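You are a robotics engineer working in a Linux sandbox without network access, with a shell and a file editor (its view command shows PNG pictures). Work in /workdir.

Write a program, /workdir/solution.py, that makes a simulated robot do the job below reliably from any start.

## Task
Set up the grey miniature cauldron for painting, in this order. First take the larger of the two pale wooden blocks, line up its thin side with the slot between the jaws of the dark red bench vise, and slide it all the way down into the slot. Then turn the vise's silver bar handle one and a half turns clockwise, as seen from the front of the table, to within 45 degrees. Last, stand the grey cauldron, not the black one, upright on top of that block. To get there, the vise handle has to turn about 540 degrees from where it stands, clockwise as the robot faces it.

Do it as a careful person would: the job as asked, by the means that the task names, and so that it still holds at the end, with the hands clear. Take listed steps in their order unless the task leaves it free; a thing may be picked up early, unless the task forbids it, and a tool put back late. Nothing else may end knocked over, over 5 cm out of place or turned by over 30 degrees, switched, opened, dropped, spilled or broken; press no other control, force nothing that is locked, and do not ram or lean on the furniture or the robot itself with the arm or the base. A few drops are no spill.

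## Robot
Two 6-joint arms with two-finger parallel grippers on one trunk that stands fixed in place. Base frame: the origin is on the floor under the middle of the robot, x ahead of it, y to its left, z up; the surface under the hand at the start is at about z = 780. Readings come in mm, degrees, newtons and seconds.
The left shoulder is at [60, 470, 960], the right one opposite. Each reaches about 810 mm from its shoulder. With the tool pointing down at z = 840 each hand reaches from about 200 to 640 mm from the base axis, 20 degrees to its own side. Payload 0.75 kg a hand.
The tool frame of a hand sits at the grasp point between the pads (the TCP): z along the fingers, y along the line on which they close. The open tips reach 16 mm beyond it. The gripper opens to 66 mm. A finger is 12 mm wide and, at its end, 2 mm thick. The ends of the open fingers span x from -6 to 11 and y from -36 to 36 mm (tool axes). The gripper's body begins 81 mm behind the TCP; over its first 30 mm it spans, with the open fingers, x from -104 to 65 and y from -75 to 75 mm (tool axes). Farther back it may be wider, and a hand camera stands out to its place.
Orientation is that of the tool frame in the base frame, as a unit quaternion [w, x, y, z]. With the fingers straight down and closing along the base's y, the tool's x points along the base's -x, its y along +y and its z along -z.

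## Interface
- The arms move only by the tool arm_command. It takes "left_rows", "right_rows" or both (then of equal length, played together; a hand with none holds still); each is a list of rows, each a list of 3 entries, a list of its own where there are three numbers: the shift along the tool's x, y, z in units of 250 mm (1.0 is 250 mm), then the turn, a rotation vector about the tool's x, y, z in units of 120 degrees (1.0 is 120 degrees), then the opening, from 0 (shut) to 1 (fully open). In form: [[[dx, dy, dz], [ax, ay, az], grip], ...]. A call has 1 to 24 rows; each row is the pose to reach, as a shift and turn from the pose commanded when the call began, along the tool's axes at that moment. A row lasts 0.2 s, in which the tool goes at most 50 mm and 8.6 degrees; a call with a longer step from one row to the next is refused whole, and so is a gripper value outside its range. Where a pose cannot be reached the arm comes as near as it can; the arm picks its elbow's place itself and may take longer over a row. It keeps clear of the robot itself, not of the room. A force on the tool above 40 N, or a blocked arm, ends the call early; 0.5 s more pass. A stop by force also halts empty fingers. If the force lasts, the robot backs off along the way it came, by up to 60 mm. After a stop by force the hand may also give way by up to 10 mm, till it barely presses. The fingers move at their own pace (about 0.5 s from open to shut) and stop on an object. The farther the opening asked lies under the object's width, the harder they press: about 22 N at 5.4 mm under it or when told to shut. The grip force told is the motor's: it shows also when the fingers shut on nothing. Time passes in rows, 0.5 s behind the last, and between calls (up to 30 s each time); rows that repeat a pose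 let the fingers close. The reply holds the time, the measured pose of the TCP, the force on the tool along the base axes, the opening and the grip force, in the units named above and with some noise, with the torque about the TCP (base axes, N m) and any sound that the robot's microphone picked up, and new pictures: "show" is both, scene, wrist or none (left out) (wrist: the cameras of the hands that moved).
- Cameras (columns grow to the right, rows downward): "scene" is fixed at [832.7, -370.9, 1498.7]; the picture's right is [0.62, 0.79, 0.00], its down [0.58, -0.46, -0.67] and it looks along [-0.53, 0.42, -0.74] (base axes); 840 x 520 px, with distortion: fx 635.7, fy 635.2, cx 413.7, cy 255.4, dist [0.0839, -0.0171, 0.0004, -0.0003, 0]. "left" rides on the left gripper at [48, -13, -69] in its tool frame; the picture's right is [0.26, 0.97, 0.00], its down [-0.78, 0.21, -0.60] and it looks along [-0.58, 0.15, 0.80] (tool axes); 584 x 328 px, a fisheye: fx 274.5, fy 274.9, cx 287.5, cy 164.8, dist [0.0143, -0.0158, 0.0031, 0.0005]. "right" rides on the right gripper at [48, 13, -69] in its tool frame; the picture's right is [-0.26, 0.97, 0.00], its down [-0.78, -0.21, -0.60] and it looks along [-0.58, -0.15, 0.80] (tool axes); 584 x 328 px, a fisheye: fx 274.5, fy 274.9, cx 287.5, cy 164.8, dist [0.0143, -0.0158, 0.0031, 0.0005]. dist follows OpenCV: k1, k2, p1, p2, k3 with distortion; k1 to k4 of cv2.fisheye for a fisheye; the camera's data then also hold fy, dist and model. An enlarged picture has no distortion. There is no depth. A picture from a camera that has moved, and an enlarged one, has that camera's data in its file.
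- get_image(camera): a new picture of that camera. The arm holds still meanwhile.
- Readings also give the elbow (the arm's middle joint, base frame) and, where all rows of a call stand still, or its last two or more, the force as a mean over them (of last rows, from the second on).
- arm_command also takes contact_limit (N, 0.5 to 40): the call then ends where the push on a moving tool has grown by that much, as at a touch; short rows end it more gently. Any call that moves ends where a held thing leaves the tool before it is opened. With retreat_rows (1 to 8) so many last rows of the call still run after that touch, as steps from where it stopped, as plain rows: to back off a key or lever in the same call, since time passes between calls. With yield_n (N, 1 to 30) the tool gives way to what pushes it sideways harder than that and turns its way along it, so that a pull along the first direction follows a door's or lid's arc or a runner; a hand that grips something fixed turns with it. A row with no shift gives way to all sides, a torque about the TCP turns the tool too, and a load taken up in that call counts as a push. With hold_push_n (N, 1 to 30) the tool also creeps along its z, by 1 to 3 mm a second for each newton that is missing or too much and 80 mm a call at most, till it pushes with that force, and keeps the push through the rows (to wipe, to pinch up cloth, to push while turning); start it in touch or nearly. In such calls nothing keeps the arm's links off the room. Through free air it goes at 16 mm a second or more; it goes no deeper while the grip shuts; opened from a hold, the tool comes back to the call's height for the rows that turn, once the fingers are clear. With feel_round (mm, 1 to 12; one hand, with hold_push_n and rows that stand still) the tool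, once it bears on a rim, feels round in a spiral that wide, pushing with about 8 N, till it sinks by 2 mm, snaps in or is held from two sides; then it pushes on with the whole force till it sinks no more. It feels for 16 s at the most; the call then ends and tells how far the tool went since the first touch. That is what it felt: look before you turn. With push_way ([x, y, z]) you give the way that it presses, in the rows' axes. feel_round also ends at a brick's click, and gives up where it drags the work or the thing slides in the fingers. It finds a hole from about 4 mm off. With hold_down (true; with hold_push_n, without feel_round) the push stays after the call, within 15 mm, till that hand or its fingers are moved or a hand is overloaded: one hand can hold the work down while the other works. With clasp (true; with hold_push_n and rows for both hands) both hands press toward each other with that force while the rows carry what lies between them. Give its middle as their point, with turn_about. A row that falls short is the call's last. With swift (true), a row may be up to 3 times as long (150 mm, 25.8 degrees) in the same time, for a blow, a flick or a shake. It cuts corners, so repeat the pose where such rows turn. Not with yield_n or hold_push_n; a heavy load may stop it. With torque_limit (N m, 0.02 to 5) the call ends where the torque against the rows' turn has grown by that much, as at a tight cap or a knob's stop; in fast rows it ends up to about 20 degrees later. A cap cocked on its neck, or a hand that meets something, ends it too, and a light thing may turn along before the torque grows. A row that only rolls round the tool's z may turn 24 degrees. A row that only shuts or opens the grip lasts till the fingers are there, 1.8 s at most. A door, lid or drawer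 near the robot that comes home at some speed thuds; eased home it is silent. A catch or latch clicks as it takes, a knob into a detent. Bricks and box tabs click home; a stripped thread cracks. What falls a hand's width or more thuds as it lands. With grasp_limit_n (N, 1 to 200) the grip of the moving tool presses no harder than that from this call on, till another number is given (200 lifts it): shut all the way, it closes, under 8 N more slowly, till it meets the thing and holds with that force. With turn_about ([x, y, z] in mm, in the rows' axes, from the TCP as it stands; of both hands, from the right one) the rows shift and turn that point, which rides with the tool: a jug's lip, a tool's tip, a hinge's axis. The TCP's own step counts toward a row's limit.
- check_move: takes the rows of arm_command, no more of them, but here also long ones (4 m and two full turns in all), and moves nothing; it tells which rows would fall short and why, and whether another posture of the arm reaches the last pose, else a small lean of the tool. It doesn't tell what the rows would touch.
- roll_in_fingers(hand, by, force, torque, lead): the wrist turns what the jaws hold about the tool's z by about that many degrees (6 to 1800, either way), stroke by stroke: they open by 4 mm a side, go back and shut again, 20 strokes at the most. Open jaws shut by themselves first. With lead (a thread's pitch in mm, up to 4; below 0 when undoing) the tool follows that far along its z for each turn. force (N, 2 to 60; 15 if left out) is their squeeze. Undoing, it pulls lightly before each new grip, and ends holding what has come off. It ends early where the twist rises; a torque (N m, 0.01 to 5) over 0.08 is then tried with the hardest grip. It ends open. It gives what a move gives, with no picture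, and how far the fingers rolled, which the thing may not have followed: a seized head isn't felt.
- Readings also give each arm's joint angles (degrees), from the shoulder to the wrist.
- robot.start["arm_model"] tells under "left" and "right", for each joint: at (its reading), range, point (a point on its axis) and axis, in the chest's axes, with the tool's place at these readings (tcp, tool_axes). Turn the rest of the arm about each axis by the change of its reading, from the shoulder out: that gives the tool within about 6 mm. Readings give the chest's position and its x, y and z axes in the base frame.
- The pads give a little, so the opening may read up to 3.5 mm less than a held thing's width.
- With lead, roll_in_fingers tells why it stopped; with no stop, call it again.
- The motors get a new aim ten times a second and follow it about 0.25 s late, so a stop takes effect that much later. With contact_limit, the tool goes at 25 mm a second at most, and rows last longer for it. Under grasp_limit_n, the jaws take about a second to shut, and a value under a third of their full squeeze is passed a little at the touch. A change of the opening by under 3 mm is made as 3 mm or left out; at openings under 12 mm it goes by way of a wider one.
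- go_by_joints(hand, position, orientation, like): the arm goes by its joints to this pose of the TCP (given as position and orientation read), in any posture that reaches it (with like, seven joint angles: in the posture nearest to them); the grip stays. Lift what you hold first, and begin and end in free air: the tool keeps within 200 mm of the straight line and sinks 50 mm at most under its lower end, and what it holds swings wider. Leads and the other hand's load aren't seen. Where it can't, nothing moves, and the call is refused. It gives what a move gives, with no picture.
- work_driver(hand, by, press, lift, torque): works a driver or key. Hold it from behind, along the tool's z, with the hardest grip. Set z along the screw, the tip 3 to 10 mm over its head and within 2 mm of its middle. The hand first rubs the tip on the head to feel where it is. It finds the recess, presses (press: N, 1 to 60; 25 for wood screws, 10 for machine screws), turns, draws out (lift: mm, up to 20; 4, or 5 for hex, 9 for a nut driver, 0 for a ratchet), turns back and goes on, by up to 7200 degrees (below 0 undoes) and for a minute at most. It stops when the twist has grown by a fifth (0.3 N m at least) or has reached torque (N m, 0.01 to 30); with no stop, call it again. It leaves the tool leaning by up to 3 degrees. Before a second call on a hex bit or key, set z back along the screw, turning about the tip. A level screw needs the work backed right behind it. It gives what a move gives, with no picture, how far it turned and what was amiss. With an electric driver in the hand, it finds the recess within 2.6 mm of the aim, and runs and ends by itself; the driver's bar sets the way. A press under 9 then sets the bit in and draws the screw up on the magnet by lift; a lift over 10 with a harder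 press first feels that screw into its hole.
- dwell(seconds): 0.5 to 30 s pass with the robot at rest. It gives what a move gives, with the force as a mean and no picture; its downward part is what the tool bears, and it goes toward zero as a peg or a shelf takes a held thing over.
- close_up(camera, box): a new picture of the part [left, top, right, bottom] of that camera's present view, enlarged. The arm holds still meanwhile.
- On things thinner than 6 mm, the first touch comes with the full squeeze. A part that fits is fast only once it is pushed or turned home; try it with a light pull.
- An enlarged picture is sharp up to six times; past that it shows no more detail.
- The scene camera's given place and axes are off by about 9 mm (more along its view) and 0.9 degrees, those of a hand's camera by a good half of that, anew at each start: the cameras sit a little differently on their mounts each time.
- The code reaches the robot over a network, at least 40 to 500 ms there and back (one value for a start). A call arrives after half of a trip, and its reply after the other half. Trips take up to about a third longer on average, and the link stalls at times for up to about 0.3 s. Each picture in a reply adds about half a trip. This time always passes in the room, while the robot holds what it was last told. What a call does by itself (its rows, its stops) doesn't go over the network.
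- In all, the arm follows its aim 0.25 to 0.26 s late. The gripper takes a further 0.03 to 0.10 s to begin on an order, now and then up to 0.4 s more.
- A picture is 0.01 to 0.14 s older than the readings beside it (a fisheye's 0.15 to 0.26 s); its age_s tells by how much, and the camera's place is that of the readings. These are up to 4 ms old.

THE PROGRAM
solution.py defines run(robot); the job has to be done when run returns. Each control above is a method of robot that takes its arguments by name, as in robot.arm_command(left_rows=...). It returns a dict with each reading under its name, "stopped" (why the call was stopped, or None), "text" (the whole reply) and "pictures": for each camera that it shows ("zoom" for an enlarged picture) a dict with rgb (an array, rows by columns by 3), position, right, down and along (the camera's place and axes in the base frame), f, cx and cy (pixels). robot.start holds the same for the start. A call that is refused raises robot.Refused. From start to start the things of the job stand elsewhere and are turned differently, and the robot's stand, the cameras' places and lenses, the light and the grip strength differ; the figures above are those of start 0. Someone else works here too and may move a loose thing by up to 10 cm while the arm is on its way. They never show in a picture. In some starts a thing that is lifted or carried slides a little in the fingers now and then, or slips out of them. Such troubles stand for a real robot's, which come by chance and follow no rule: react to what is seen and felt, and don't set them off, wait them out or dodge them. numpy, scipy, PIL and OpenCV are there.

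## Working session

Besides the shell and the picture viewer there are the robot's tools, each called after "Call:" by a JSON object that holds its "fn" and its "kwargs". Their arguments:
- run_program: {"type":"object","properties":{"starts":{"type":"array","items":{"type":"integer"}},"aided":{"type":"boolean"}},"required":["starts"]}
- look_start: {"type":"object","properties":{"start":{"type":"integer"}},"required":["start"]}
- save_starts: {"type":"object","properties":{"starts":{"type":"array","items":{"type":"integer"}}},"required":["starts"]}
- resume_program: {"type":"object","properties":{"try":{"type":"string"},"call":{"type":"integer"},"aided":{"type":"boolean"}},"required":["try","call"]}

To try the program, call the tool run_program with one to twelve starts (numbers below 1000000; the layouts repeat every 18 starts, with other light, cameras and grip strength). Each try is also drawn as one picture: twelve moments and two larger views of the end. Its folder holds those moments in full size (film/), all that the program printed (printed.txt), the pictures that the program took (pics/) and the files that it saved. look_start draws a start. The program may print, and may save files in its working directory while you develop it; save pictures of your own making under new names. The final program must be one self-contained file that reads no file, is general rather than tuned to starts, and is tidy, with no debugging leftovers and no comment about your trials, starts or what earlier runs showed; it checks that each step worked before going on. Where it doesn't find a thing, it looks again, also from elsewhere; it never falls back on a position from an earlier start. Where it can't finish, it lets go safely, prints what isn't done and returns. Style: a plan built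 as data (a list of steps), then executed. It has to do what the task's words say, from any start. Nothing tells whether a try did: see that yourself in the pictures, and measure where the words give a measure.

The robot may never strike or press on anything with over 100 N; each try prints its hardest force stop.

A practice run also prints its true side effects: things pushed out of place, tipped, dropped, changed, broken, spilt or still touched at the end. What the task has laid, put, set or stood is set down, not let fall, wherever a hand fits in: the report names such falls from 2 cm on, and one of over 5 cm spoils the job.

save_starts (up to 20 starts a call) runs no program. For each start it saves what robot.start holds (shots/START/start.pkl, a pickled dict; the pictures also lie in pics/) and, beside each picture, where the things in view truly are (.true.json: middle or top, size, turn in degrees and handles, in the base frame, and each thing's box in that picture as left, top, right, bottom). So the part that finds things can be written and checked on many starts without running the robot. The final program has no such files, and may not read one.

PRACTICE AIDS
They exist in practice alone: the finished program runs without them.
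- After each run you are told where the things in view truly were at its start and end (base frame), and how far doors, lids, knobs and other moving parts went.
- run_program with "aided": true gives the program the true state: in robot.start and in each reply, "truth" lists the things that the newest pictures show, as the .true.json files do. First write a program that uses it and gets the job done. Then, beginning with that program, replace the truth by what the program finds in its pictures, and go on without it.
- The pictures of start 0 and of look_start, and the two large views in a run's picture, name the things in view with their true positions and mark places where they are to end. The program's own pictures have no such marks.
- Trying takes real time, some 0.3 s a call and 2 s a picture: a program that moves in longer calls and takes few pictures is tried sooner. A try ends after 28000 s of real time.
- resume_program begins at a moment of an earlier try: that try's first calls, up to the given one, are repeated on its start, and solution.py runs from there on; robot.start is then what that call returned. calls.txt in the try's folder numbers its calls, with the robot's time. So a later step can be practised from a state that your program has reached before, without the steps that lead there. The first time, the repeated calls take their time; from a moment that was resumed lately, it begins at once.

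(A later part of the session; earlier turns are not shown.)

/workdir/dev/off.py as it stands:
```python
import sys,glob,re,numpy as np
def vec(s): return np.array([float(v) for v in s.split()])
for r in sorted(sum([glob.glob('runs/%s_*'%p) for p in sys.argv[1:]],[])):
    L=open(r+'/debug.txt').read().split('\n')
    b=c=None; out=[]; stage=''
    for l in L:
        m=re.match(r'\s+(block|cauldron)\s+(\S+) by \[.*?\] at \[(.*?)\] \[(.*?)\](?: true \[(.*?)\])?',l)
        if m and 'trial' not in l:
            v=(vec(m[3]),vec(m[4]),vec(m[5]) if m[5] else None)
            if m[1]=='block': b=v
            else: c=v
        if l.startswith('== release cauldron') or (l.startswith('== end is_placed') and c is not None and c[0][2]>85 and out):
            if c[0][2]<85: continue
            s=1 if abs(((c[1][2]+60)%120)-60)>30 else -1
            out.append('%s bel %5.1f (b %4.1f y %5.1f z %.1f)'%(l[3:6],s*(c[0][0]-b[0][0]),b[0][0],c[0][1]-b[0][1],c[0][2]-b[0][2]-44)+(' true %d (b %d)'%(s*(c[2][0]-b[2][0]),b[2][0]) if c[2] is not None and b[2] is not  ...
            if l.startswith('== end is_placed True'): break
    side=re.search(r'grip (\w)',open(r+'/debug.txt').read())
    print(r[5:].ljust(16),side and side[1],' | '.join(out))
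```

Call:
{"fn": "run_program", "kwargs": {"starts": [75,81,84,85,86,87,88,89,90,91]}}

```text
start 75: the program ran to its end; ended at 309 s after 182 calls; force stops 0; side effects: none; picture: runs/028_start75/film.png
truly, at the start (base frame, mm): wooden block middle [410.0, -50.0, 800.0], turned -90.0 degrees; vise jaws top [631.0, -80.0, 810.0], turned -90.0 degrees; vise handle middle [531.0, -80.0, 824.0], turned to 0.0 degrees (shut -1440.0, open 3720.0); miniature cauldron middle [410.0, -170.0, 804.0], turned -90.0 degrees; grey cauldron bail middle [428.0, -170.0, 813.0], turned to -115.0 degrees (shut -115.0, open 115.0); blank card tag middle [525.0, -265.0, 780.0], turned -87.0 degrees; craft stick middle [559.0, -198.0, 781.0], turned 2.0 degrees; craft stick middle [555.0, -182.0, 781.0], turned 1.0 degrees; rubber stamp middle [600.0, -250.0, 818.0], turned -85.0 degrees; craft stick middle [559.0, -166.0, 781.0], turned -1.0 degrees; craft stick middle [555.0, -150.0, 781.0], turned -2.0 degrees; vise jaw middle [605.0, -80.0, 824.0], slid to 0.0 (shut 31.0, open -12.0); ink pad middle [595.0, -410.0, 788.0], turned -90.0 degrees; sanding disc middle [736.0, -280.0, 860.0], turned to 0.0 degrees (shut 0.0, open 360.0); right outlet switch middle [590.0, -535.0, 824.0], turned to 12.0 degrees (shut -12.0, open 12.0); wooden disc middle [538.0, 180.0, 785.0], turned -90.0 degrees
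truly, at the end (base frame, mm): wooden block middle [633.0, -80.0, 830.0], turned -90.0 degrees; vise jaws top [631.0, -80.0, 810.0], turned -90.0 degrees; vise handle middle [536.0, -80.0, 824.0], turned to 528.0 degrees (shut -1440.0, open 3720.0); miniature cauldron middle [636.0, -80.0, 874.0], turned -146.0 degrees; blank card tag middle [525.0, -265.0, 780.0], turned -87.0 degrees; wooden disc middle [538.0, 180.0, 785.0], turned -90.0 degrees; craft stick middle [559.0, -198.0, 781.0], turned 2.0 degrees; rubber stamp middle [600.0, -250.0, 818.0], turned -85.0 degrees; craft stick middle [555.0, -182.0, 781.0], turned 1.0 degrees; ink pad middle [595.0, -410.0, 788.0], turned -90.0 degrees; craft stick middle [559.0, -166.0, 781.0], turned -1.0 degrees; craft stick middle [555.0, -150.0, 781.0], turned -2.0 degrees; right outlet switch middle [590.0, -535.0, 824.0], turned to 12.0 degrees (shut -12.0, open 12.0); short dowel middle [600.0, 112.0, 784.0], turned 2.0 degrees; grey cauldron bail middle [645.0, -95.0, 883.0], turned to -115.0 degrees (shut -115.0, open 115.0); wooden cube middle [615.0, 515.0, 795.0], turned -105.0 degrees
truly, parts that move: vise handle turns from -1440 (shut) to 3720 (open) degrees: 0 at the start, 0 to 530.8 on the way, 528 at the end; grey cauldron bail turns from -115 (shut) to 115 (open) degrees: -115 at the start, -115 to -115 on the way, -115 at the end; vise jaw slides from 31 (shut) to -12 (open) mm: 0 at the start, 0 to 4.4 on the way, 4.4 at the end; sanding disc turns from 0 (shut) to 360 (open) degrees: 0 at the start, 0 to 0 on the way, 0 at the end; right outlet switch turns from -12 (shut) to 12 (open) degrees: 12 at the start, 12 to 12 on the way, 12 at the end; turntable plate turns from 0 (shut) to 360 (open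) degrees: -0 at the start, -0 to -0 on the way, -0 at the end
Done. The handle has turned 528 degrees.
END 309.4 calls 182 cpu 91.7

start 81: the program ran to its end; ended at 308 s after 141 calls; force stops 0; side effects: none; picture: runs/028_start81/film.png
truly, at the start (base frame, mm): wooden block middle [410.0, -50.0, 800.0], turned -90.0 degrees; vise jaws top [631.0, -80.0, 810.0], turned -90.0 degrees; vise handle middle [531.0, -80.0, 824.0], turned to 0.0 degrees (shut -1440.0, open 3720.0); miniature cauldron middle [410.0, -170.0, 804.0], turned -90.0 degrees; grey cauldron bail middle [428.0, -170.0, 813.0], turned to -115.0 degrees (shut -115.0, open 115.0); wooden disc middle [538.0, 180.0, 785.0], turned -90.0 degrees; short dowel middle [600.0, 112.0, 784.0], turned 2.0 degrees; vise jaw middle [605.0, -80.0, 824.0], slid to 0.0 (shut 31.0, open -12.0); short dowel middle [606.0, 92.0, 784.0], turned -1.0 degrees; short dowel middle [612.0, 72.0, 784.0], turned -4.0 degrees; blank card tag middle [525.0, -265.0, 780.0], turned -87.0 degrees; craft stick middle [555.0, -182.0, 781.0], turned 1.0 degrees; craft stick middle [555.0, -150.0, 781.0], turned -2.0 degrees; craft stick middle [559.0, -198.0, 781.0], turned 2.0 degrees; craft stick middle [559.0, -166.0, 781.0], turned -1.0 degrees; rubber stamp middle [600.0, -250.0, 818.0], turned -85.0 degrees
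truly, at the end (base frame, mm): wooden block middle [632.0, -80.0, 830.0], turned -90.0 degrees; vise jaws top [631.0, -80.0, 810.0], turned -90.0 degrees; vise handle middle [536.0, -80.0, 824.0], turned to 544.6 degrees (shut -1440.0, open 3720.0); miniature cauldron middle [635.0, -81.0, 874.0], turned -149.0 degrees; blank card tag middle [525.0, -265.0, 780.0], turned -87.0 degrees; wooden disc middle [538.0, 180.0, 785.0], turned -90.0 degrees; rubber stamp middle [600.0, -250.0, 818.0], turned -85.0 degrees; craft stick middle [559.0, -198.0, 781.0], turned 2.0 degrees; ink pad middle [595.0, -410.0, 788.0], turned -90.0 degrees; craft stick middle [555.0, -182.0, 781.0], turned 1.0 degrees; craft stick middle [559.0, -166.0, 781.0], turned -1.0 degrees; craft stick middle [555.0, -150.0, 781.0], turned -2.0 degrees; grey cauldron bail middle [644.0, -96.0, 883.0], turned to -115.0 degrees (shut -115.0, open 115.0); short dowel middle [600.0, 112.0, 784.0], turned 2.0 degrees; vise jaw middle [610.0, -80.0, 824.0], slid to 4.5 (shut 31.0, open -12.0); craft stick middle [684.0, 288.0, 783.0], turned -43.0 degrees
truly, parts that move: vise handle turns from -1440 (shut) to 3720 (open) degrees: 0 at the start, 0 to 544.6 on the way, 544.6 at the end; grey cauldron bail turns from -115 (shut) to 115 (open) degrees: -115 at the start, -115 to -115 on the way, -115 at the end; vise jaw slides from 31 (shut) to -12 (open) mm: 0 at the start, 0 to 4.5 on the way, 4.5 at the end; turntable plate turns from 0 (shut) to 360 (open) degrees: -0 at the start, -0 to -0 on the way, -0 at the end; sanding disc turns from 0 (shut) to 360 (open) degrees: 0 at the start, 0 to 0 on the way, 0 at the end; right outlet switch turns from -12 (shut) to 12 (open) degrees: 12 at the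 start, 12 to 12 on the way, 12 at the end
Done. The handle has turned 545 degrees.
END 308.0 calls 141 cpu 75.9

start 84: the program ran to its end; ended at 286 s after 142 calls; force stops 0; side effects: none; picture: runs/028_start84/film.png
truly, at the start (base frame, mm): wooden block middle [410.0, -50.0, 800.0], turned -90.0 degrees; vise jaws top [631.0, -80.0, 810.0], turned -90.0 degrees; vise handle middle [531.0, -80.0, 824.0], turned to 0.0 degrees (shut -1440.0, open 3720.0); miniature cauldron middle [410.0, -170.0, 804.0], turned -90.0 degrees; grey cauldron bail middle [428.0, -170.0, 813.0], turned to -115.0 degrees (shut -115.0, open 115.0); wooden disc middle [538.0, 180.0, 785.0], turned -90.0 degrees; short dowel middle [600.0, 112.0, 784.0], turned 2.0 degrees; vise jaw middle [605.0, -80.0, 824.0], slid to 0.0 (shut 31.0, open -12.0); short dowel middle [606.0, 92.0, 784.0], turned -1.0 degrees; short dowel middle [612.0, 72.0, 784.0], turned -4.0 degrees; blank card tag middle [525.0, -265.0, 780.0], turned -87.0 degrees; craft stick middle [555.0, -150.0, 781.0], turned -2.0 degrees; craft stick middle [559.0, -166.0, 781.0], turned -1.0 degrees; rubber stamp middle [600.0, -250.0, 818.0], turned -85.0 degrees; craft stick middle [555.0, -182.0, 781.0], turned 1.0 degrees; craft stick middle [559.0, -198.0, 781.0], turned 2.0 degrees
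truly, at the end (base frame, mm): wooden block middle [632.0, -80.0, 830.0], turned -90.0 degrees; vise jaws top [631.0, -80.0, 810.0], turned -90.0 degrees; vise handle middle [536.0, -80.0, 824.0], turned to 544.0 degrees (shut -1440.0, open 3720.0); miniature cauldron middle [635.0, -75.0, 874.0], turned -149.0 degrees; blank card tag middle [525.0, -265.0, 780.0], turned -87.0 degrees; wooden disc middle [538.0, 180.0, 785.0], turned -90.0 degrees; rubber stamp middle [600.0, -250.0, 818.0], turned -85.0 degrees; craft stick middle [559.0, -198.0, 781.0], turned 2.0 degrees; ink pad middle [595.0, -410.0, 788.0], turned -90.0 degrees; craft stick middle [555.0, -182.0, 781.0], turned 1.0 degrees; craft stick middle [559.0, -166.0, 781.0], turned -1.0 degrees; craft stick middle [555.0, -150.0, 781.0], turned -2.0 degrees; right outlet switch middle [590.0, -535.0, 824.0], turned to 12.0 degrees (shut -12.0, open 12.0); short dowel middle [600.0, 112.0, 784.0], turned 2.0 degrees; grey cauldron bail middle [644.0, -90.0, 883.0], turned to -115.0 degrees (shut -115.0, open 115.0); vise jaw middle [610.0, -80.0, 824.0], slid to 4.5 (shut 31.0, open -12.0)
truly, parts that move: vise handle turns from -1440 (shut) to 3720 (open) degrees: 0 at the start, 0 to 544 on the way, 544 at the end; grey cauldron bail turns from -115 (shut) to 115 (open) degrees: -115 at the start, -115 to -115 on the way, -115 at the end; vise jaw slides from 31 (shut) to -12 (open) mm: 0 at the start, 0 to 4.5 on the way, 4.5 at the end; turntable plate turns from 0 (shut) to 360 (open) degrees: -0 at the start, -0 to -0 on the way, -0 at the end; sanding disc turns from 0 (shut) to 360 (open) degrees: 0 at the start, 0 to 0 on the way, 0 at the end; right outlet switch turns from -12 (shut)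 to 12 (open) degrees: 12 at the start, 12 to 12 on the way, 12 at the end
Done. The handle has turned 544 degrees.
END 285.8 calls 142 cpu 75.4

start 85: the program ran to its end; ended at 276 s after 170 calls; force stops 0; side effects: none; picture: runs/028_start85/film.png
truly, at the start (base frame, mm): wooden block middle [410.0, 150.0, 800.0], turned -90.0 degrees; vise jaws top [631.0, 120.0, 810.0], turned -90.0 degrees; vise handle middle [531.0, 120.0, 824.0], turned to 0.0 degrees (shut -1440.0, open 3720.0); miniature cauldron middle [410.0, 30.0, 804.0], turned -90.0 degrees; grey cauldron bail middle [428.0, 30.0, 813.0], turned to -115.0 degrees (shut -115.0, open 115.0); wooden disc middle [538.0, 380.0, 785.0], turned -90.0 degrees; short dowel middle [600.0, 312.0, 784.0], turned 2.0 degrees; short dowel middle [606.0, 292.0, 784.0], turned -1.0 degrees; short dowel middle [612.0, 272.0, 784.0], turned -4.0 degrees; vise jaw middle [605.0, 120.0, 824.0], slid to 0.0 (shut 31.0, open -12.0); blank card tag middle [525.0, -65.0, 780.0], turned -87.0 degrees; craft stick middle [555.0, 50.0, 781.0], turned -2.0 degrees; craft stick middle [559.0, 34.0, 781.0], turned -1.0 degrees; craft stick middle [559.0, 2.0, 781.0], turned 2.0 degrees; craft stick middle [555.0, 18.0, 781.0], turned 1.0 degrees; rubber stamp middle [600.0, -50.0, 818.0], turned -85.0 degrees
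truly, at the end (base frame, mm): wooden block middle [632.0, 119.0, 830.0], turned -90.0 degrees; vise jaws top [631.0, 120.0, 810.0], turned -90.0 degrees; vise handle middle [536.0, 120.0, 824.0], turned to 537.1 degrees (shut -1440.0, open 3720.0); miniature cauldron middle [636.0, 117.0, 874.0], turned -30.0 degrees; wooden disc middle [538.0, 380.0, 785.0], turned -90.0 degrees; right outlet switch middle [590.0, -335.0, 824.0], turned to 12.0 degrees (shut -12.0, open 12.0); ink pad middle [595.0, -210.0, 788.0], turned -90.0 degrees; short dowel middle [600.0, 312.0, 784.0], turned 2.0 degrees; short dowel middle [606.0, 292.0, 784.0], turned -1.0 degrees; short dowel middle [612.0, 272.0, 784.0], turned -4.0 degrees; grey cauldron bail middle [645.0, 133.0, 883.0], turned to -115.0 degrees (shut -115.0, open 115.0); vise jaw middle [610.0, 120.0, 824.0], slid to 4.5 (shut 31.0, open -12.0); blank card tag middle [525.0, -65.0, 780.0], turned -87.0 degrees; craft stick middle [555.0, 50.0, 781.0], turned -2.0 degrees; craft stick middle [559.0, 34.0, 781.0], turned -1.0 degrees; rubber stamp middle [600.0, -50.0, 818.0], turned -85.0 degrees
truly, parts that move: vise handle turns from -1440 (shut) to 3720 (open) degrees: 0 at the start, 0 to 542.9 on the way, 537.1 at the end; grey cauldron bail turns from -115 (shut) to 115 (open) degrees: -115 at the start, -115 to -115 on the way, -115 at the end; vise jaw slides from 31 (shut) to -12 (open) mm: 0 at the start, 0 to 4.5 on the way, 4.5 at the end; right outlet switch turns from -12 (shut) to 12 (open) degrees: 12 at the start, 12 to 12 on the way, 12 at the end; sanding disc turns from 0 (shut) to 360 (open) degrees: 0 at the start, 0 to 0 on the way, 0 at the end; turntable plate turns from 0 (shut) to 360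 (open) degrees: -0 at the start, -0 to -0 on the way, -0 at the end; sander switch turns from -12 (shut) to 12 (open) degrees: -12 at the start, -12 to -12 on the way, -12 at the end
Done. The handle has turned 537 degrees.
END 276.1 calls 170 cpu 80.7

start 86: the program ran to its end; ended at 292 s after 142 calls; force stops 0; side effects: none; picture: runs/028_start86/film.png
truly, at the start (base frame, mm): wooden block middle [410.0, -50.0, 800.0], turned -90.0 degrees; vise jaws top [631.0, -80.0, 810.0], turned -90.0 degrees; vise handle middle [531.0, -80.0, 824.0], turned to 0.0 degrees (shut -1440.0, open 3720.0); miniature cauldron middle [410.0, -170.0, 804.0], turned -90.0 degrees; grey cauldron bail middle [428.0, -170.0, 813.0], turned to -115.0 degrees (shut -115.0, open 115.0); wooden disc middle [538.0, 180.0, 785.0], turned -90.0 degrees; vise jaw middle [605.0, -80.0, 824.0], slid to 0.0 (shut 31.0, open -12.0); short dowel middle [600.0, 112.0, 784.0], turned 2.0 degrees; short dowel middle [606.0, 92.0, 784.0], turned -1.0 degrees; short dowel middle [612.0, 72.0, 784.0], turned -4.0 degrees; craft stick middle [555.0, -150.0, 781.0], turned -2.0 degrees; blank card tag middle [525.0, -265.0, 780.0], turned -87.0 degrees; craft stick middle [559.0, -166.0, 781.0], turned -1.0 degrees; craft stick middle [555.0, -182.0, 781.0], turned 1.0 degrees; rubber stamp middle [600.0, -250.0, 818.0], turned -85.0 degrees; craft stick middle [559.0, -198.0, 781.0], turned 2.0 degrees
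truly, at the end (base frame, mm): wooden block middle [632.0, -81.0, 830.0], turned -90.0 degrees; vise jaws top [631.0, -80.0, 810.0], turned -90.0 degrees; vise handle middle [536.0, -80.0, 824.0], turned to 548.3 degrees (shut -1440.0, open 3720.0); miniature cauldron middle [636.0, -81.0, 874.0], turned -145.0 degrees; blank card tag middle [525.0, -265.0, 780.0], turned -87.0 degrees; wooden disc middle [538.0, 180.0, 785.0], turned -90.0 degrees; rubber stamp middle [600.0, -250.0, 818.0], turned -85.0 degrees; craft stick middle [559.0, -198.0, 781.0], turned 2.0 degrees; ink pad middle [595.0, -410.0, 788.0], turned -90.0 degrees; craft stick middle [555.0, -182.0, 781.0], turned 1.0 degrees; craft stick middle [559.0, -166.0, 781.0], turned -1.0 degrees; craft stick middle [555.0, -150.0, 781.0], turned -2.0 degrees; right outlet switch middle [590.0, -535.0, 824.0], turned to 12.0 degrees (shut -12.0, open 12.0); short dowel middle [600.0, 112.0, 784.0], turned 2.0 degrees; grey cauldron bail middle [646.0, -95.0, 883.0], turned to -115.0 degrees (shut -115.0, open 115.0); wooden cube middle [615.0, 515.0, 795.0], turned -105.0 degrees
truly, parts that move: vise handle turns from -1440 (shut) to 3720 (open) degrees: 0 at the start, 0 to 548.3 on the way, 548.3 at the end; grey cauldron bail turns from -115 (shut) to 115 (open) degrees: -115 at the start, -115 to -115 on the way, -115 at the end; vise jaw slides from 31 (shut) to -12 (open) mm: 0 at the start, 0 to 4.6 on the way, 4.6 at the end; turntable plate turns from 0 (shut) to 360 (open) degrees: -0 at the start, -0 to -0 on the way, -0 at the end; sanding disc turns from 0 (shut) to 360 (open) degrees: 0 at the start, 0 to 0 on the way, 0 at the end; right outlet switch turns from -12 (shut) to 12 (open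) degrees: 12 at the start, 12 to 12 on the way, 12 at the end
Done. The handle has turned 548 degrees.
END 291.9 calls 142 cpu 95.2

start 87: the program ran to its end; ended at 422 s after 203 calls; force stops 0; side effects: none; picture: runs/028_start87/film.png
truly, at the start (base frame, mm): wooden block middle [410.0, 150.0, 800.0], turned -90.0 degrees; vise jaws top [631.0, 120.0, 810.0], turned -90.0 degrees; vise handle middle [531.0, 120.0, 824.0], turned to 0.0 degrees (shut -1440.0, open 3720.0); miniature cauldron middle [410.0, 30.0, 804.0], turned -90.0 degrees; wooden disc middle [538.0, 380.0, 785.0], turned -90.0 degrees; grey cauldron bail middle [428.0, 30.0, 813.0], turned to -115.0 degrees (shut -115.0, open 115.0); short dowel middle [600.0, 312.0, 784.0], turned 2.0 degrees; short dowel middle [606.0, 292.0, 784.0], turned -1.0 degrees; blank card tag middle [525.0, -65.0, 780.0], turned -87.0 degrees; short dowel middle [612.0, 272.0, 784.0], turned -4.0 degrees; craft stick middle [559.0, 2.0, 781.0], turned 2.0 degrees; rubber stamp middle [600.0, -50.0, 818.0], turned -85.0 degrees; craft stick middle [555.0, 18.0, 781.0], turned 1.0 degrees; craft stick middle [559.0, 34.0, 781.0], turned -1.0 degrees; craft stick middle [684.0, 487.0, 783.0], turned -43.0 degrees; craft stick middle [555.0, 50.0, 781.0], turned -2.0 degrees
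truly, at the end (base frame, mm): wooden block middle [632.0, 120.0, 830.0], turned -90.0 degrees; vise jaws top [631.0, 120.0, 810.0], turned -90.0 degrees; vise handle middle [536.0, 120.0, 824.0], turned to 535.0 degrees (shut -1440.0, open 3720.0); miniature cauldron middle [637.0, 122.0, 874.0], turned -29.0 degrees; right outlet switch middle [590.0, -335.0, 824.0], turned to 12.0 degrees (shut -12.0, open 12.0); wooden disc middle [538.0, 380.0, 785.0], turned -90.0 degrees; ink pad middle [595.0, -210.0, 788.0], turned -90.0 degrees; short dowel middle [600.0, 312.0, 784.0], turned 2.0 degrees; short dowel middle [606.0, 292.0, 784.0], turned -1.0 degrees; short dowel middle [612.0, 272.0, 784.0], turned -4.0 degrees; grey cauldron bail middle [645.0, 137.0, 883.0], turned to -115.0 degrees (shut -115.0, open 115.0); vise jaw middle [609.0, 120.0, 824.0], slid to 4.5 (shut 31.0, open -12.0); blank card tag middle [525.0, -65.0, 780.0], turned -87.0 degrees; craft stick middle [555.0, 50.0, 781.0], turned -2.0 degrees; rubber stamp middle [600.0, -50.0, 818.0], turned -85.0 degrees; craft stick middle [559.0, 34.0, 781.0], turned -1.0 degrees
truly, parts that move: vise handle turns from -1440 (shut) to 3720 (open) degrees: 0 at the start, 0 to 536.5 on the way, 535 at the end; grey cauldron bail turns from -115 (shut) to 115 (open) degrees: -115 at the start, -115 to -115 on the way, -115 at the end; vise jaw slides from 31 (shut) to -12 (open) mm: 0 at the start, 0 to 4.5 on the way, 4.5 at the end; right outlet switch turns from -12 (shut) to 12 (open) degrees: 12 at the start, 12 to 12 on the way, 12 at the end; sanding disc turns from 0 (shut) to 360 (open) degrees: 0 at the start, 0 to 0 on the way, 0 at the end; turntable plate turns from 0 (shut) to 360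 (open) degrees: -0 at the start, -0 to -0 on the way, -0 at the end; sander switch turns from -12 (shut) to 12 (open) degrees: -12 at the start, -12 to -12 on the way, -12 at the end
Setback: the cauldron is no longer where it was.
Done. The handle has turned 535 degrees.
END 422.1 calls 203 cpu 113.0

start 88: the program ran to its end; ended at 282 s after 155 calls; force stops 0; side effects: none; picture: runs/028_start88/film.png
truly, at the start (base frame, mm): wooden block middle [410.0, -50.0, 800.0], turned -90.0 degrees; vise jaws top [631.0, -80.0, 810.0], turned -90.0 degrees; vise handle middle [531.0, -80.0, 824.0], turned to 0.0 degrees (shut -1440.0, open 3720.0); miniature cauldron middle [410.0, -170.0, 804.0], turned -90.0 degrees; grey cauldron bail middle [428.0, -170.0, 813.0], turned to -115.0 degrees (shut -115.0, open 115.0); wooden disc middle [538.0, 180.0, 785.0], turned -90.0 degrees; short dowel middle [600.0, 112.0, 784.0], turned 2.0 degrees; short dowel middle [606.0, 92.0, 784.0], turned -1.0 degrees; short dowel middle [612.0, 72.0, 784.0], turned -4.0 degrees; blank card tag middle [525.0, -265.0, 780.0], turned -87.0 degrees; vise jaw middle [605.0, -80.0, 824.0], slid to 0.0 (shut 31.0, open -12.0); craft stick middle [555.0, -182.0, 781.0], turned 1.0 degrees; craft stick middle [559.0, -198.0, 781.0], turned 2.0 degrees; craft stick middle [559.0, -166.0, 781.0], turned -1.0 degrees; craft stick middle [555.0, -150.0, 781.0], turned -2.0 degrees; rubber stamp middle [600.0, -250.0, 818.0], turned -85.0 degrees
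truly, at the end (base frame, mm): wooden block middle [632.0, -81.0, 830.0], turned -90.0 degrees; vise jaws top [631.0, -80.0, 810.0], turned -90.0 degrees; vise handle middle [536.0, -80.0, 824.0], turned to 551.4 degrees (shut -1440.0, open 3720.0); miniature cauldron middle [636.0, -75.0, 874.0], turned -147.0 degrees; blank card tag middle [525.0, -265.0, 780.0], turned -87.0 degrees; wooden disc middle [538.0, 180.0, 785.0], turned -90.0 degrees; rubber stamp middle [600.0, -250.0, 818.0], turned -85.0 degrees; craft stick middle [559.0, -198.0, 781.0], turned 2.0 degrees; craft stick middle [555.0, -182.0, 781.0], turned 1.0 degrees; ink pad middle [595.0, -410.0, 788.0], turned -90.0 degrees; craft stick middle [559.0, -166.0, 781.0], turned -1.0 degrees; craft stick middle [555.0, -150.0, 781.0], turned -2.0 degrees; grey cauldron bail middle [646.0, -90.0, 883.0], turned to -115.0 degrees (shut -115.0, open 115.0); short dowel middle [600.0, 112.0, 784.0], turned 2.0 degrees; vise jaw middle [610.0, -80.0, 824.0], slid to 4.6 (shut 31.0, open -12.0); wooden cube middle [615.0, 515.0, 795.0], turned -105.0 degrees
truly, parts that move: vise handle turns from -1440 (shut) to 3720 (open) degrees: 0 at the start, 0 to 551.4 on the way, 551.4 at the end; grey cauldron bail turns from -115 (shut) to 115 (open) degrees: -115 at the start, -115 to -115 on the way, -115 at the end; vise jaw slides from 31 (shut) to -12 (open) mm: 0 at the start, 0 to 4.6 on the way, 4.6 at the end; turntable plate turns from 0 (shut) to 360 (open) degrees: -0 at the start, -0 to -0 on the way, -0 at the end; sanding disc turns from 0 (shut) to 360 (open) degrees: 0 at the start, 0 to 0 on the way, 0 at the end; right outlet switch turns from -12 (shut) to 12 (open) degrees: 12 at the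 start, 12 to 12 on the way, 12 at the end
Setback: the cauldron is no longer where it was.
Done. The handle has turned 551 degrees.
END 281.5 calls 155 cpu 85.7

start 89: the program ran to its end; ended at 286 s after 170 calls; force stops 0; side effects: none; picture: runs/028_start89/film.png
truly, at the start (base frame, mm): wooden block middle [410.0, 150.0, 800.0], turned -90.0 degrees; vise jaws top [631.0, 120.0, 810.0], turned -90.0 degrees; vise handle middle [531.0, 120.0, 824.0], turned to 0.0 degrees (shut -1440.0, open 3720.0); miniature cauldron middle [410.0, 30.0, 804.0], turned -90.0 degrees; grey cauldron bail middle [428.0, 30.0, 813.0], turned to -115.0 degrees (shut -115.0, open 115.0); blank card tag middle [525.0, -65.0, 780.0], turned -87.0 degrees; craft stick middle [559.0, 2.0, 781.0], turned 2.0 degrees; craft stick middle [555.0, 18.0, 781.0], turned 1.0 degrees; rubber stamp middle [600.0, -50.0, 818.0], turned -85.0 degrees; craft stick middle [559.0, 34.0, 781.0], turned -1.0 degrees; craft stick middle [555.0, 50.0, 781.0], turned -2.0 degrees; ink pad middle [595.0, -210.0, 788.0], turned -90.0 degrees; vise jaw middle [605.0, 120.0, 824.0], slid to 0.0 (shut 31.0, open -12.0); right outlet switch middle [590.0, -335.0, 824.0], turned to 12.0 degrees (shut -12.0, open 12.0); wooden disc middle [538.0, 380.0, 785.0], turned -90.0 degrees; sanding disc middle [736.0, -80.0, 860.0], turned to 0.0 degrees (shut 0.0, open 360.0)
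truly, at the end (base frame, mm): wooden block middle [632.0, 119.0, 830.0], turned -90.0 degrees; vise jaws top [631.0, 120.0, 810.0], turned -90.0 degrees; vise handle middle [536.0, 120.0, 824.0], turned to 527.5 degrees (shut -1440.0, open 3720.0); miniature cauldron middle [637.0, 117.0, 874.0], turned -29.0 degrees; wooden disc middle [538.0, 380.0, 785.0], turned -90.0 degrees; right outlet switch middle [590.0, -335.0, 824.0], turned to 12.0 degrees (shut -12.0, open 12.0); ink pad middle [595.0, -210.0, 788.0], turned -90.0 degrees; short dowel middle [600.0, 312.0, 784.0], turned 2.0 degrees; short dowel middle [606.0, 292.0, 784.0], turned -1.0 degrees; short dowel middle [612.0, 272.0, 784.0], turned -4.0 degrees; grey cauldron bail middle [646.0, 132.0, 883.0], turned to -115.0 degrees (shut -115.0, open 115.0); vise jaw middle [609.0, 120.0, 824.0], slid to 4.4 (shut 31.0, open -12.0); blank card tag middle [525.0, -65.0, 780.0], turned -87.0 degrees; craft stick middle [555.0, 50.0, 781.0], turned -2.0 degrees; rubber stamp middle [600.0, -50.0, 818.0], turned -85.0 degrees; craft stick middle [559.0, 34.0, 781.0], turned -1.0 degrees
truly, parts that move: vise handle turns from -1440 (shut) to 3720 (open) degrees: 0 at the start, 0 to 536.2 on the way, 527.5 at the end; grey cauldron bail turns from -115 (shut) to 115 (open) degrees: -115 at the start, -115 to -115 on the way, -115 at the end; vise jaw slides from 31 (shut) to -12 (open) mm: 0 at the start, 0 to 4.5 on the way, 4.4 at the end; right outlet switch turns from -12 (shut) to 12 (open) degrees: 12 at the start, 12 to 12 on the way, 12 at the end; sanding disc turns from 0 (shut) to 360 (open) degrees: 0 at the start, 0 to 0 on the way, 0 at the end; turntable plate turns from 0 (shut) to 360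 (open) degrees: -0 at the start, -0 to -0 on the way, -0 at the end; sander switch turns from -12 (shut) to 12 (open) degrees: -12 at the start, -12 to -12 on the way, -12 at the end
Done. The handle has turned 527 degrees.
END 286.1 calls 170 cpu 77.3

start 90: the program ran to its end; ended at 254 s after 140 calls; force stops 0; side effects: none; picture: runs/028_start90/film.png
truly, at the start (base frame, mm): wooden block middle [410.0, -50.0, 800.0], turned -90.0 degrees; vise jaws top [631.0, -80.0, 810.0], turned -90.0 degrees; vise handle middle [531.0, -80.0, 824.0], turned to 0.0 degrees (shut -1440.0, open 3720.0); miniature cauldron middle [410.0, -170.0, 804.0], turned -90.0 degrees; grey cauldron bail middle [428.0, -170.0, 813.0], turned to -115.0 degrees (shut -115.0, open 115.0); blank card tag middle [525.0, -265.0, 780.0], turned -87.0 degrees; wooden disc middle [538.0, 180.0, 785.0], turned -90.0 degrees; craft stick middle [555.0, -182.0, 781.0], turned 1.0 degrees; craft stick middle [559.0, -198.0, 781.0], turned 2.0 degrees; craft stick middle [559.0, -166.0, 781.0], turned -1.0 degrees; craft stick middle [555.0, -150.0, 781.0], turned -2.0 degrees; rubber stamp middle [600.0, -250.0, 818.0], turned -85.0 degrees; short dowel middle [600.0, 112.0, 784.0], turned 2.0 degrees; short dowel middle [606.0, 92.0, 784.0], turned -1.0 degrees; vise jaw middle [605.0, -80.0, 824.0], slid to 0.0 (shut 31.0, open -12.0); short dowel middle [612.0, 72.0, 784.0], turned -4.0 degrees
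truly, at the end (base frame, mm): wooden block middle [632.0, -82.0, 830.0], turned -90.0 degrees; vise jaws top [631.0, -80.0, 810.0], turned -90.0 degrees; vise handle middle [536.0, -80.0, 824.0], turned to 551.5 degrees (shut -1440.0, open 3720.0); miniature cauldron middle [635.0, -76.0, 874.0], turned -154.0 degrees; blank card tag middle [525.0, -265.0, 780.0], turned -87.0 degrees; wooden disc middle [538.0, 180.0, 785.0], turned -90.0 degrees; rubber stamp middle [600.0, -250.0, 818.0], turned -85.0 degrees; craft stick middle [559.0, -198.0, 781.0], turned 2.0 degrees; ink pad middle [595.0, -410.0, 788.0], turned -90.0 degrees; craft stick middle [555.0, -182.0, 781.0], turned 1.0 degrees; craft stick middle [559.0, -166.0, 781.0], turned -1.0 degrees; craft stick middle [555.0, -150.0, 781.0], turned -2.0 degrees; right outlet switch middle [590.0, -535.0, 824.0], turned to 12.0 degrees (shut -12.0, open 12.0); short dowel middle [600.0, 112.0, 784.0], turned 2.0 degrees; grey cauldron bail middle [643.0, -92.0, 883.0], turned to -115.0 degrees (shut -115.0, open 115.0); short dowel middle [606.0, 92.0, 784.0], turned -1.0 degrees
truly, parts that move: vise handle turns from -1440 (shut) to 3720 (open) degrees: 0 at the start, 0 to 551.5 on the way, 551.5 at the end; grey cauldron bail turns from -115 (shut) to 115 (open) degrees: -115 at the start, -115 to -115 on the way, -115 at the end; vise jaw slides from 31 (shut) to -12 (open) mm: 0 at the start, 0 to 4.6 on the way, 4.6 at the end; turntable plate turns from 0 (shut) to 360 (open) degrees: -0 at the start, -0 to -0 on the way, -0 at the end; sanding disc turns from 0 (shut) to 360 (open) degrees: 0 at the start, 0 to 0 on the way, 0 at the end; right outlet switch turns from -12 (shut) to 12 (open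) degrees: 12 at the start, 12 to 12 on the way, 12 at the end
Done. The handle has turned 552 degrees.
END 254.5 calls 140 cpu 80.1

start 91: the program ran to its end; ended at 325 s after 180 calls; force stops 0; side effects: none; picture: runs/028_start91/film.png
truly, at the start (base frame, mm): wooden block middle [410.0, 150.0, 800.0], turned -90.0 degrees; vise jaws top [631.0, 120.0, 810.0], turned -90.0 degrees; vise handle middle [531.0, 120.0, 824.0], turned to 0.0 degrees (shut -1440.0, open 3720.0); miniature cauldron middle [410.0, 30.0, 804.0], turned -90.0 degrees; grey cauldron bail middle [428.0, 30.0, 813.0], turned to -115.0 degrees (shut -115.0, open 115.0); blank card tag middle [525.0, -65.0, 780.0], turned -87.0 degrees; craft stick middle [559.0, 2.0, 781.0], turned 2.0 degrees; craft stick middle [555.0, 18.0, 781.0], turned 1.0 degrees; rubber stamp middle [600.0, -50.0, 818.0], turned -85.0 degrees; craft stick middle [559.0, 34.0, 781.0], turned -1.0 degrees; craft stick middle [555.0, 50.0, 781.0], turned -2.0 degrees; wooden disc middle [538.0, 380.0, 785.0], turned -90.0 degrees; ink pad middle [595.0, -210.0, 788.0], turned -90.0 degrees; vise jaw middle [605.0, 120.0, 824.0], slid to 0.0 (shut 31.0, open -12.0); short dowel middle [600.0, 312.0, 784.0], turned 2.0 degrees; short dowel middle [606.0, 292.0, 784.0], turned -1.0 degrees
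truly, at the end (base frame, mm): wooden block middle [632.0, 119.0, 830.0], turned -89.0 degrees; vise jaws top [631.0, 120.0, 810.0], turned -90.0 degrees; vise handle middle [536.0, 120.0, 824.0], turned to 527.4 degrees (shut -1440.0, open 3720.0); miniature cauldron middle [637.0, 124.0, 874.0], turned -33.0 degrees; wooden disc middle [538.0, 380.0, 785.0], turned -90.0 degrees; right outlet switch middle [590.0, -335.0, 824.0], turned to 12.0 degrees (shut -12.0, open 12.0); ink pad middle [595.0, -210.0, 788.0], turned -90.0 degrees; short dowel middle [600.0, 312.0, 784.0], turned 2.0 degrees; short dowel middle [606.0, 292.0, 784.0], turned -1.0 degrees; short dowel middle [612.0, 272.0, 784.0], turned -4.0 degrees; grey cauldron bail middle [646.0, 139.0, 883.0], turned to -115.0 degrees (shut -115.0, open 115.0); vise jaw middle [609.0, 120.0, 824.0], slid to 4.4 (shut 31.0, open -12.0); blank card tag middle [525.0, -65.0, 780.0], turned -87.0 degrees; craft stick middle [555.0, 50.0, 781.0], turned -2.0 degrees; rubber stamp middle [600.0, -50.0, 818.0], turned -85.0 degrees; craft stick middle [559.0, 34.0, 781.0], turned -1.0 degrees
truly, parts that move: vise handle turns from -1440 (shut) to 3720 (open) degrees: 0 at the start, 0 to 535.4 on the way, 527.4 at the end; grey cauldron bail turns from -115 (shut) to 115 (open) degrees: -115 at the start, -115 to -115 on the way, -115 at the end; vise jaw slides from 31 (shut) to -12 (open) mm: 0 at the start, 0 to 4.5 on the way, 4.4 at the end; right outlet switch turns from -12 (shut) to 12 (open) degrees: 12 at the start, 12 to 12 on the way, 12 at the end; sanding disc turns from 0 (shut) to 360 (open) degrees: 0 at the start, 0 to 0 on the way, 0 at the end; turntable plate turns from 0 (shut) to 360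 (open) degrees: -0 at the start, -0 to -0 on the way, -0 at the end; sander switch turns from -12 (shut) to 12 (open) degrees: -12 at the start, -12 to -12 on the way, -12 at the end
Done. The handle has turned 527 degrees.
END 325.0 calls 180 cpu 94.5
```

```bash
cd /workdir; cp -r src tmp/src_028; python3 dev/off.py 028; grep -E "end lower False" runs/02[78]_*/debug.txt | sed -e 's/  */ /g; s/\[ /[/g; s/runs.//; s/.debug.txt:== end lower False//'
```

```text
028_start75      r rel bel   3.3 (b  1.2 y  -0.3 z 0.1)
028_start81      r rel bel   3.4 (b  0.7 y  -1.0 z 0.3)
028_start84      r rel bel   3.7 (b  1.0 y   5.0 z 0.1)
028_start85      l rel bel   4.1 (b  1.0 y  -2.2 z -0.4)
028_start86      r rel bel   4.0 (b  0.7 y  -0.3 z 0.0)
028_start87      l rel bel   4.4 (b  1.3 y  -0.2 z 0.2)
028_start88      r rel bel   4.4 (b  0.9 y   4.3 z -0.2)
028_start89      l rel bel   4.4 (b  1.6 y  -3.3 z -0.2)
028_start90      r rel bel   4.0 (b  0.7 y   3.7 z 1.4)
028_start91      l rel bel   4.1 (b  1.8 y   4.5 z 0.4)
027_start80 [-0. -5.6 1. -0.3 0.2 -0.7]
027_start80 [0.2 1.5 9. -0.1 -0.6 0. ]
027_start82 [0.1 -5.3 4. -0. -0.5 -1.2]
027_start83 [-0.5 5.6 -0.3 0.5 0.2 -0.3]
028_start75 [-0.9 2.4 -0.1 -0.1 0.6 -0.7]
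028_start85 [-0.1 -6.8 4.7 -0.3 -0.5 0.1]
028_start85 [0.2 9.6 3.8 0.1 1.2 -0.4]
028_start87 [1. -5.3 0.6 -1.6 -1.7 -1.9]
028_start91 [-0.1 -8. 4.4 -0.4 -0.1 -0.1]
```

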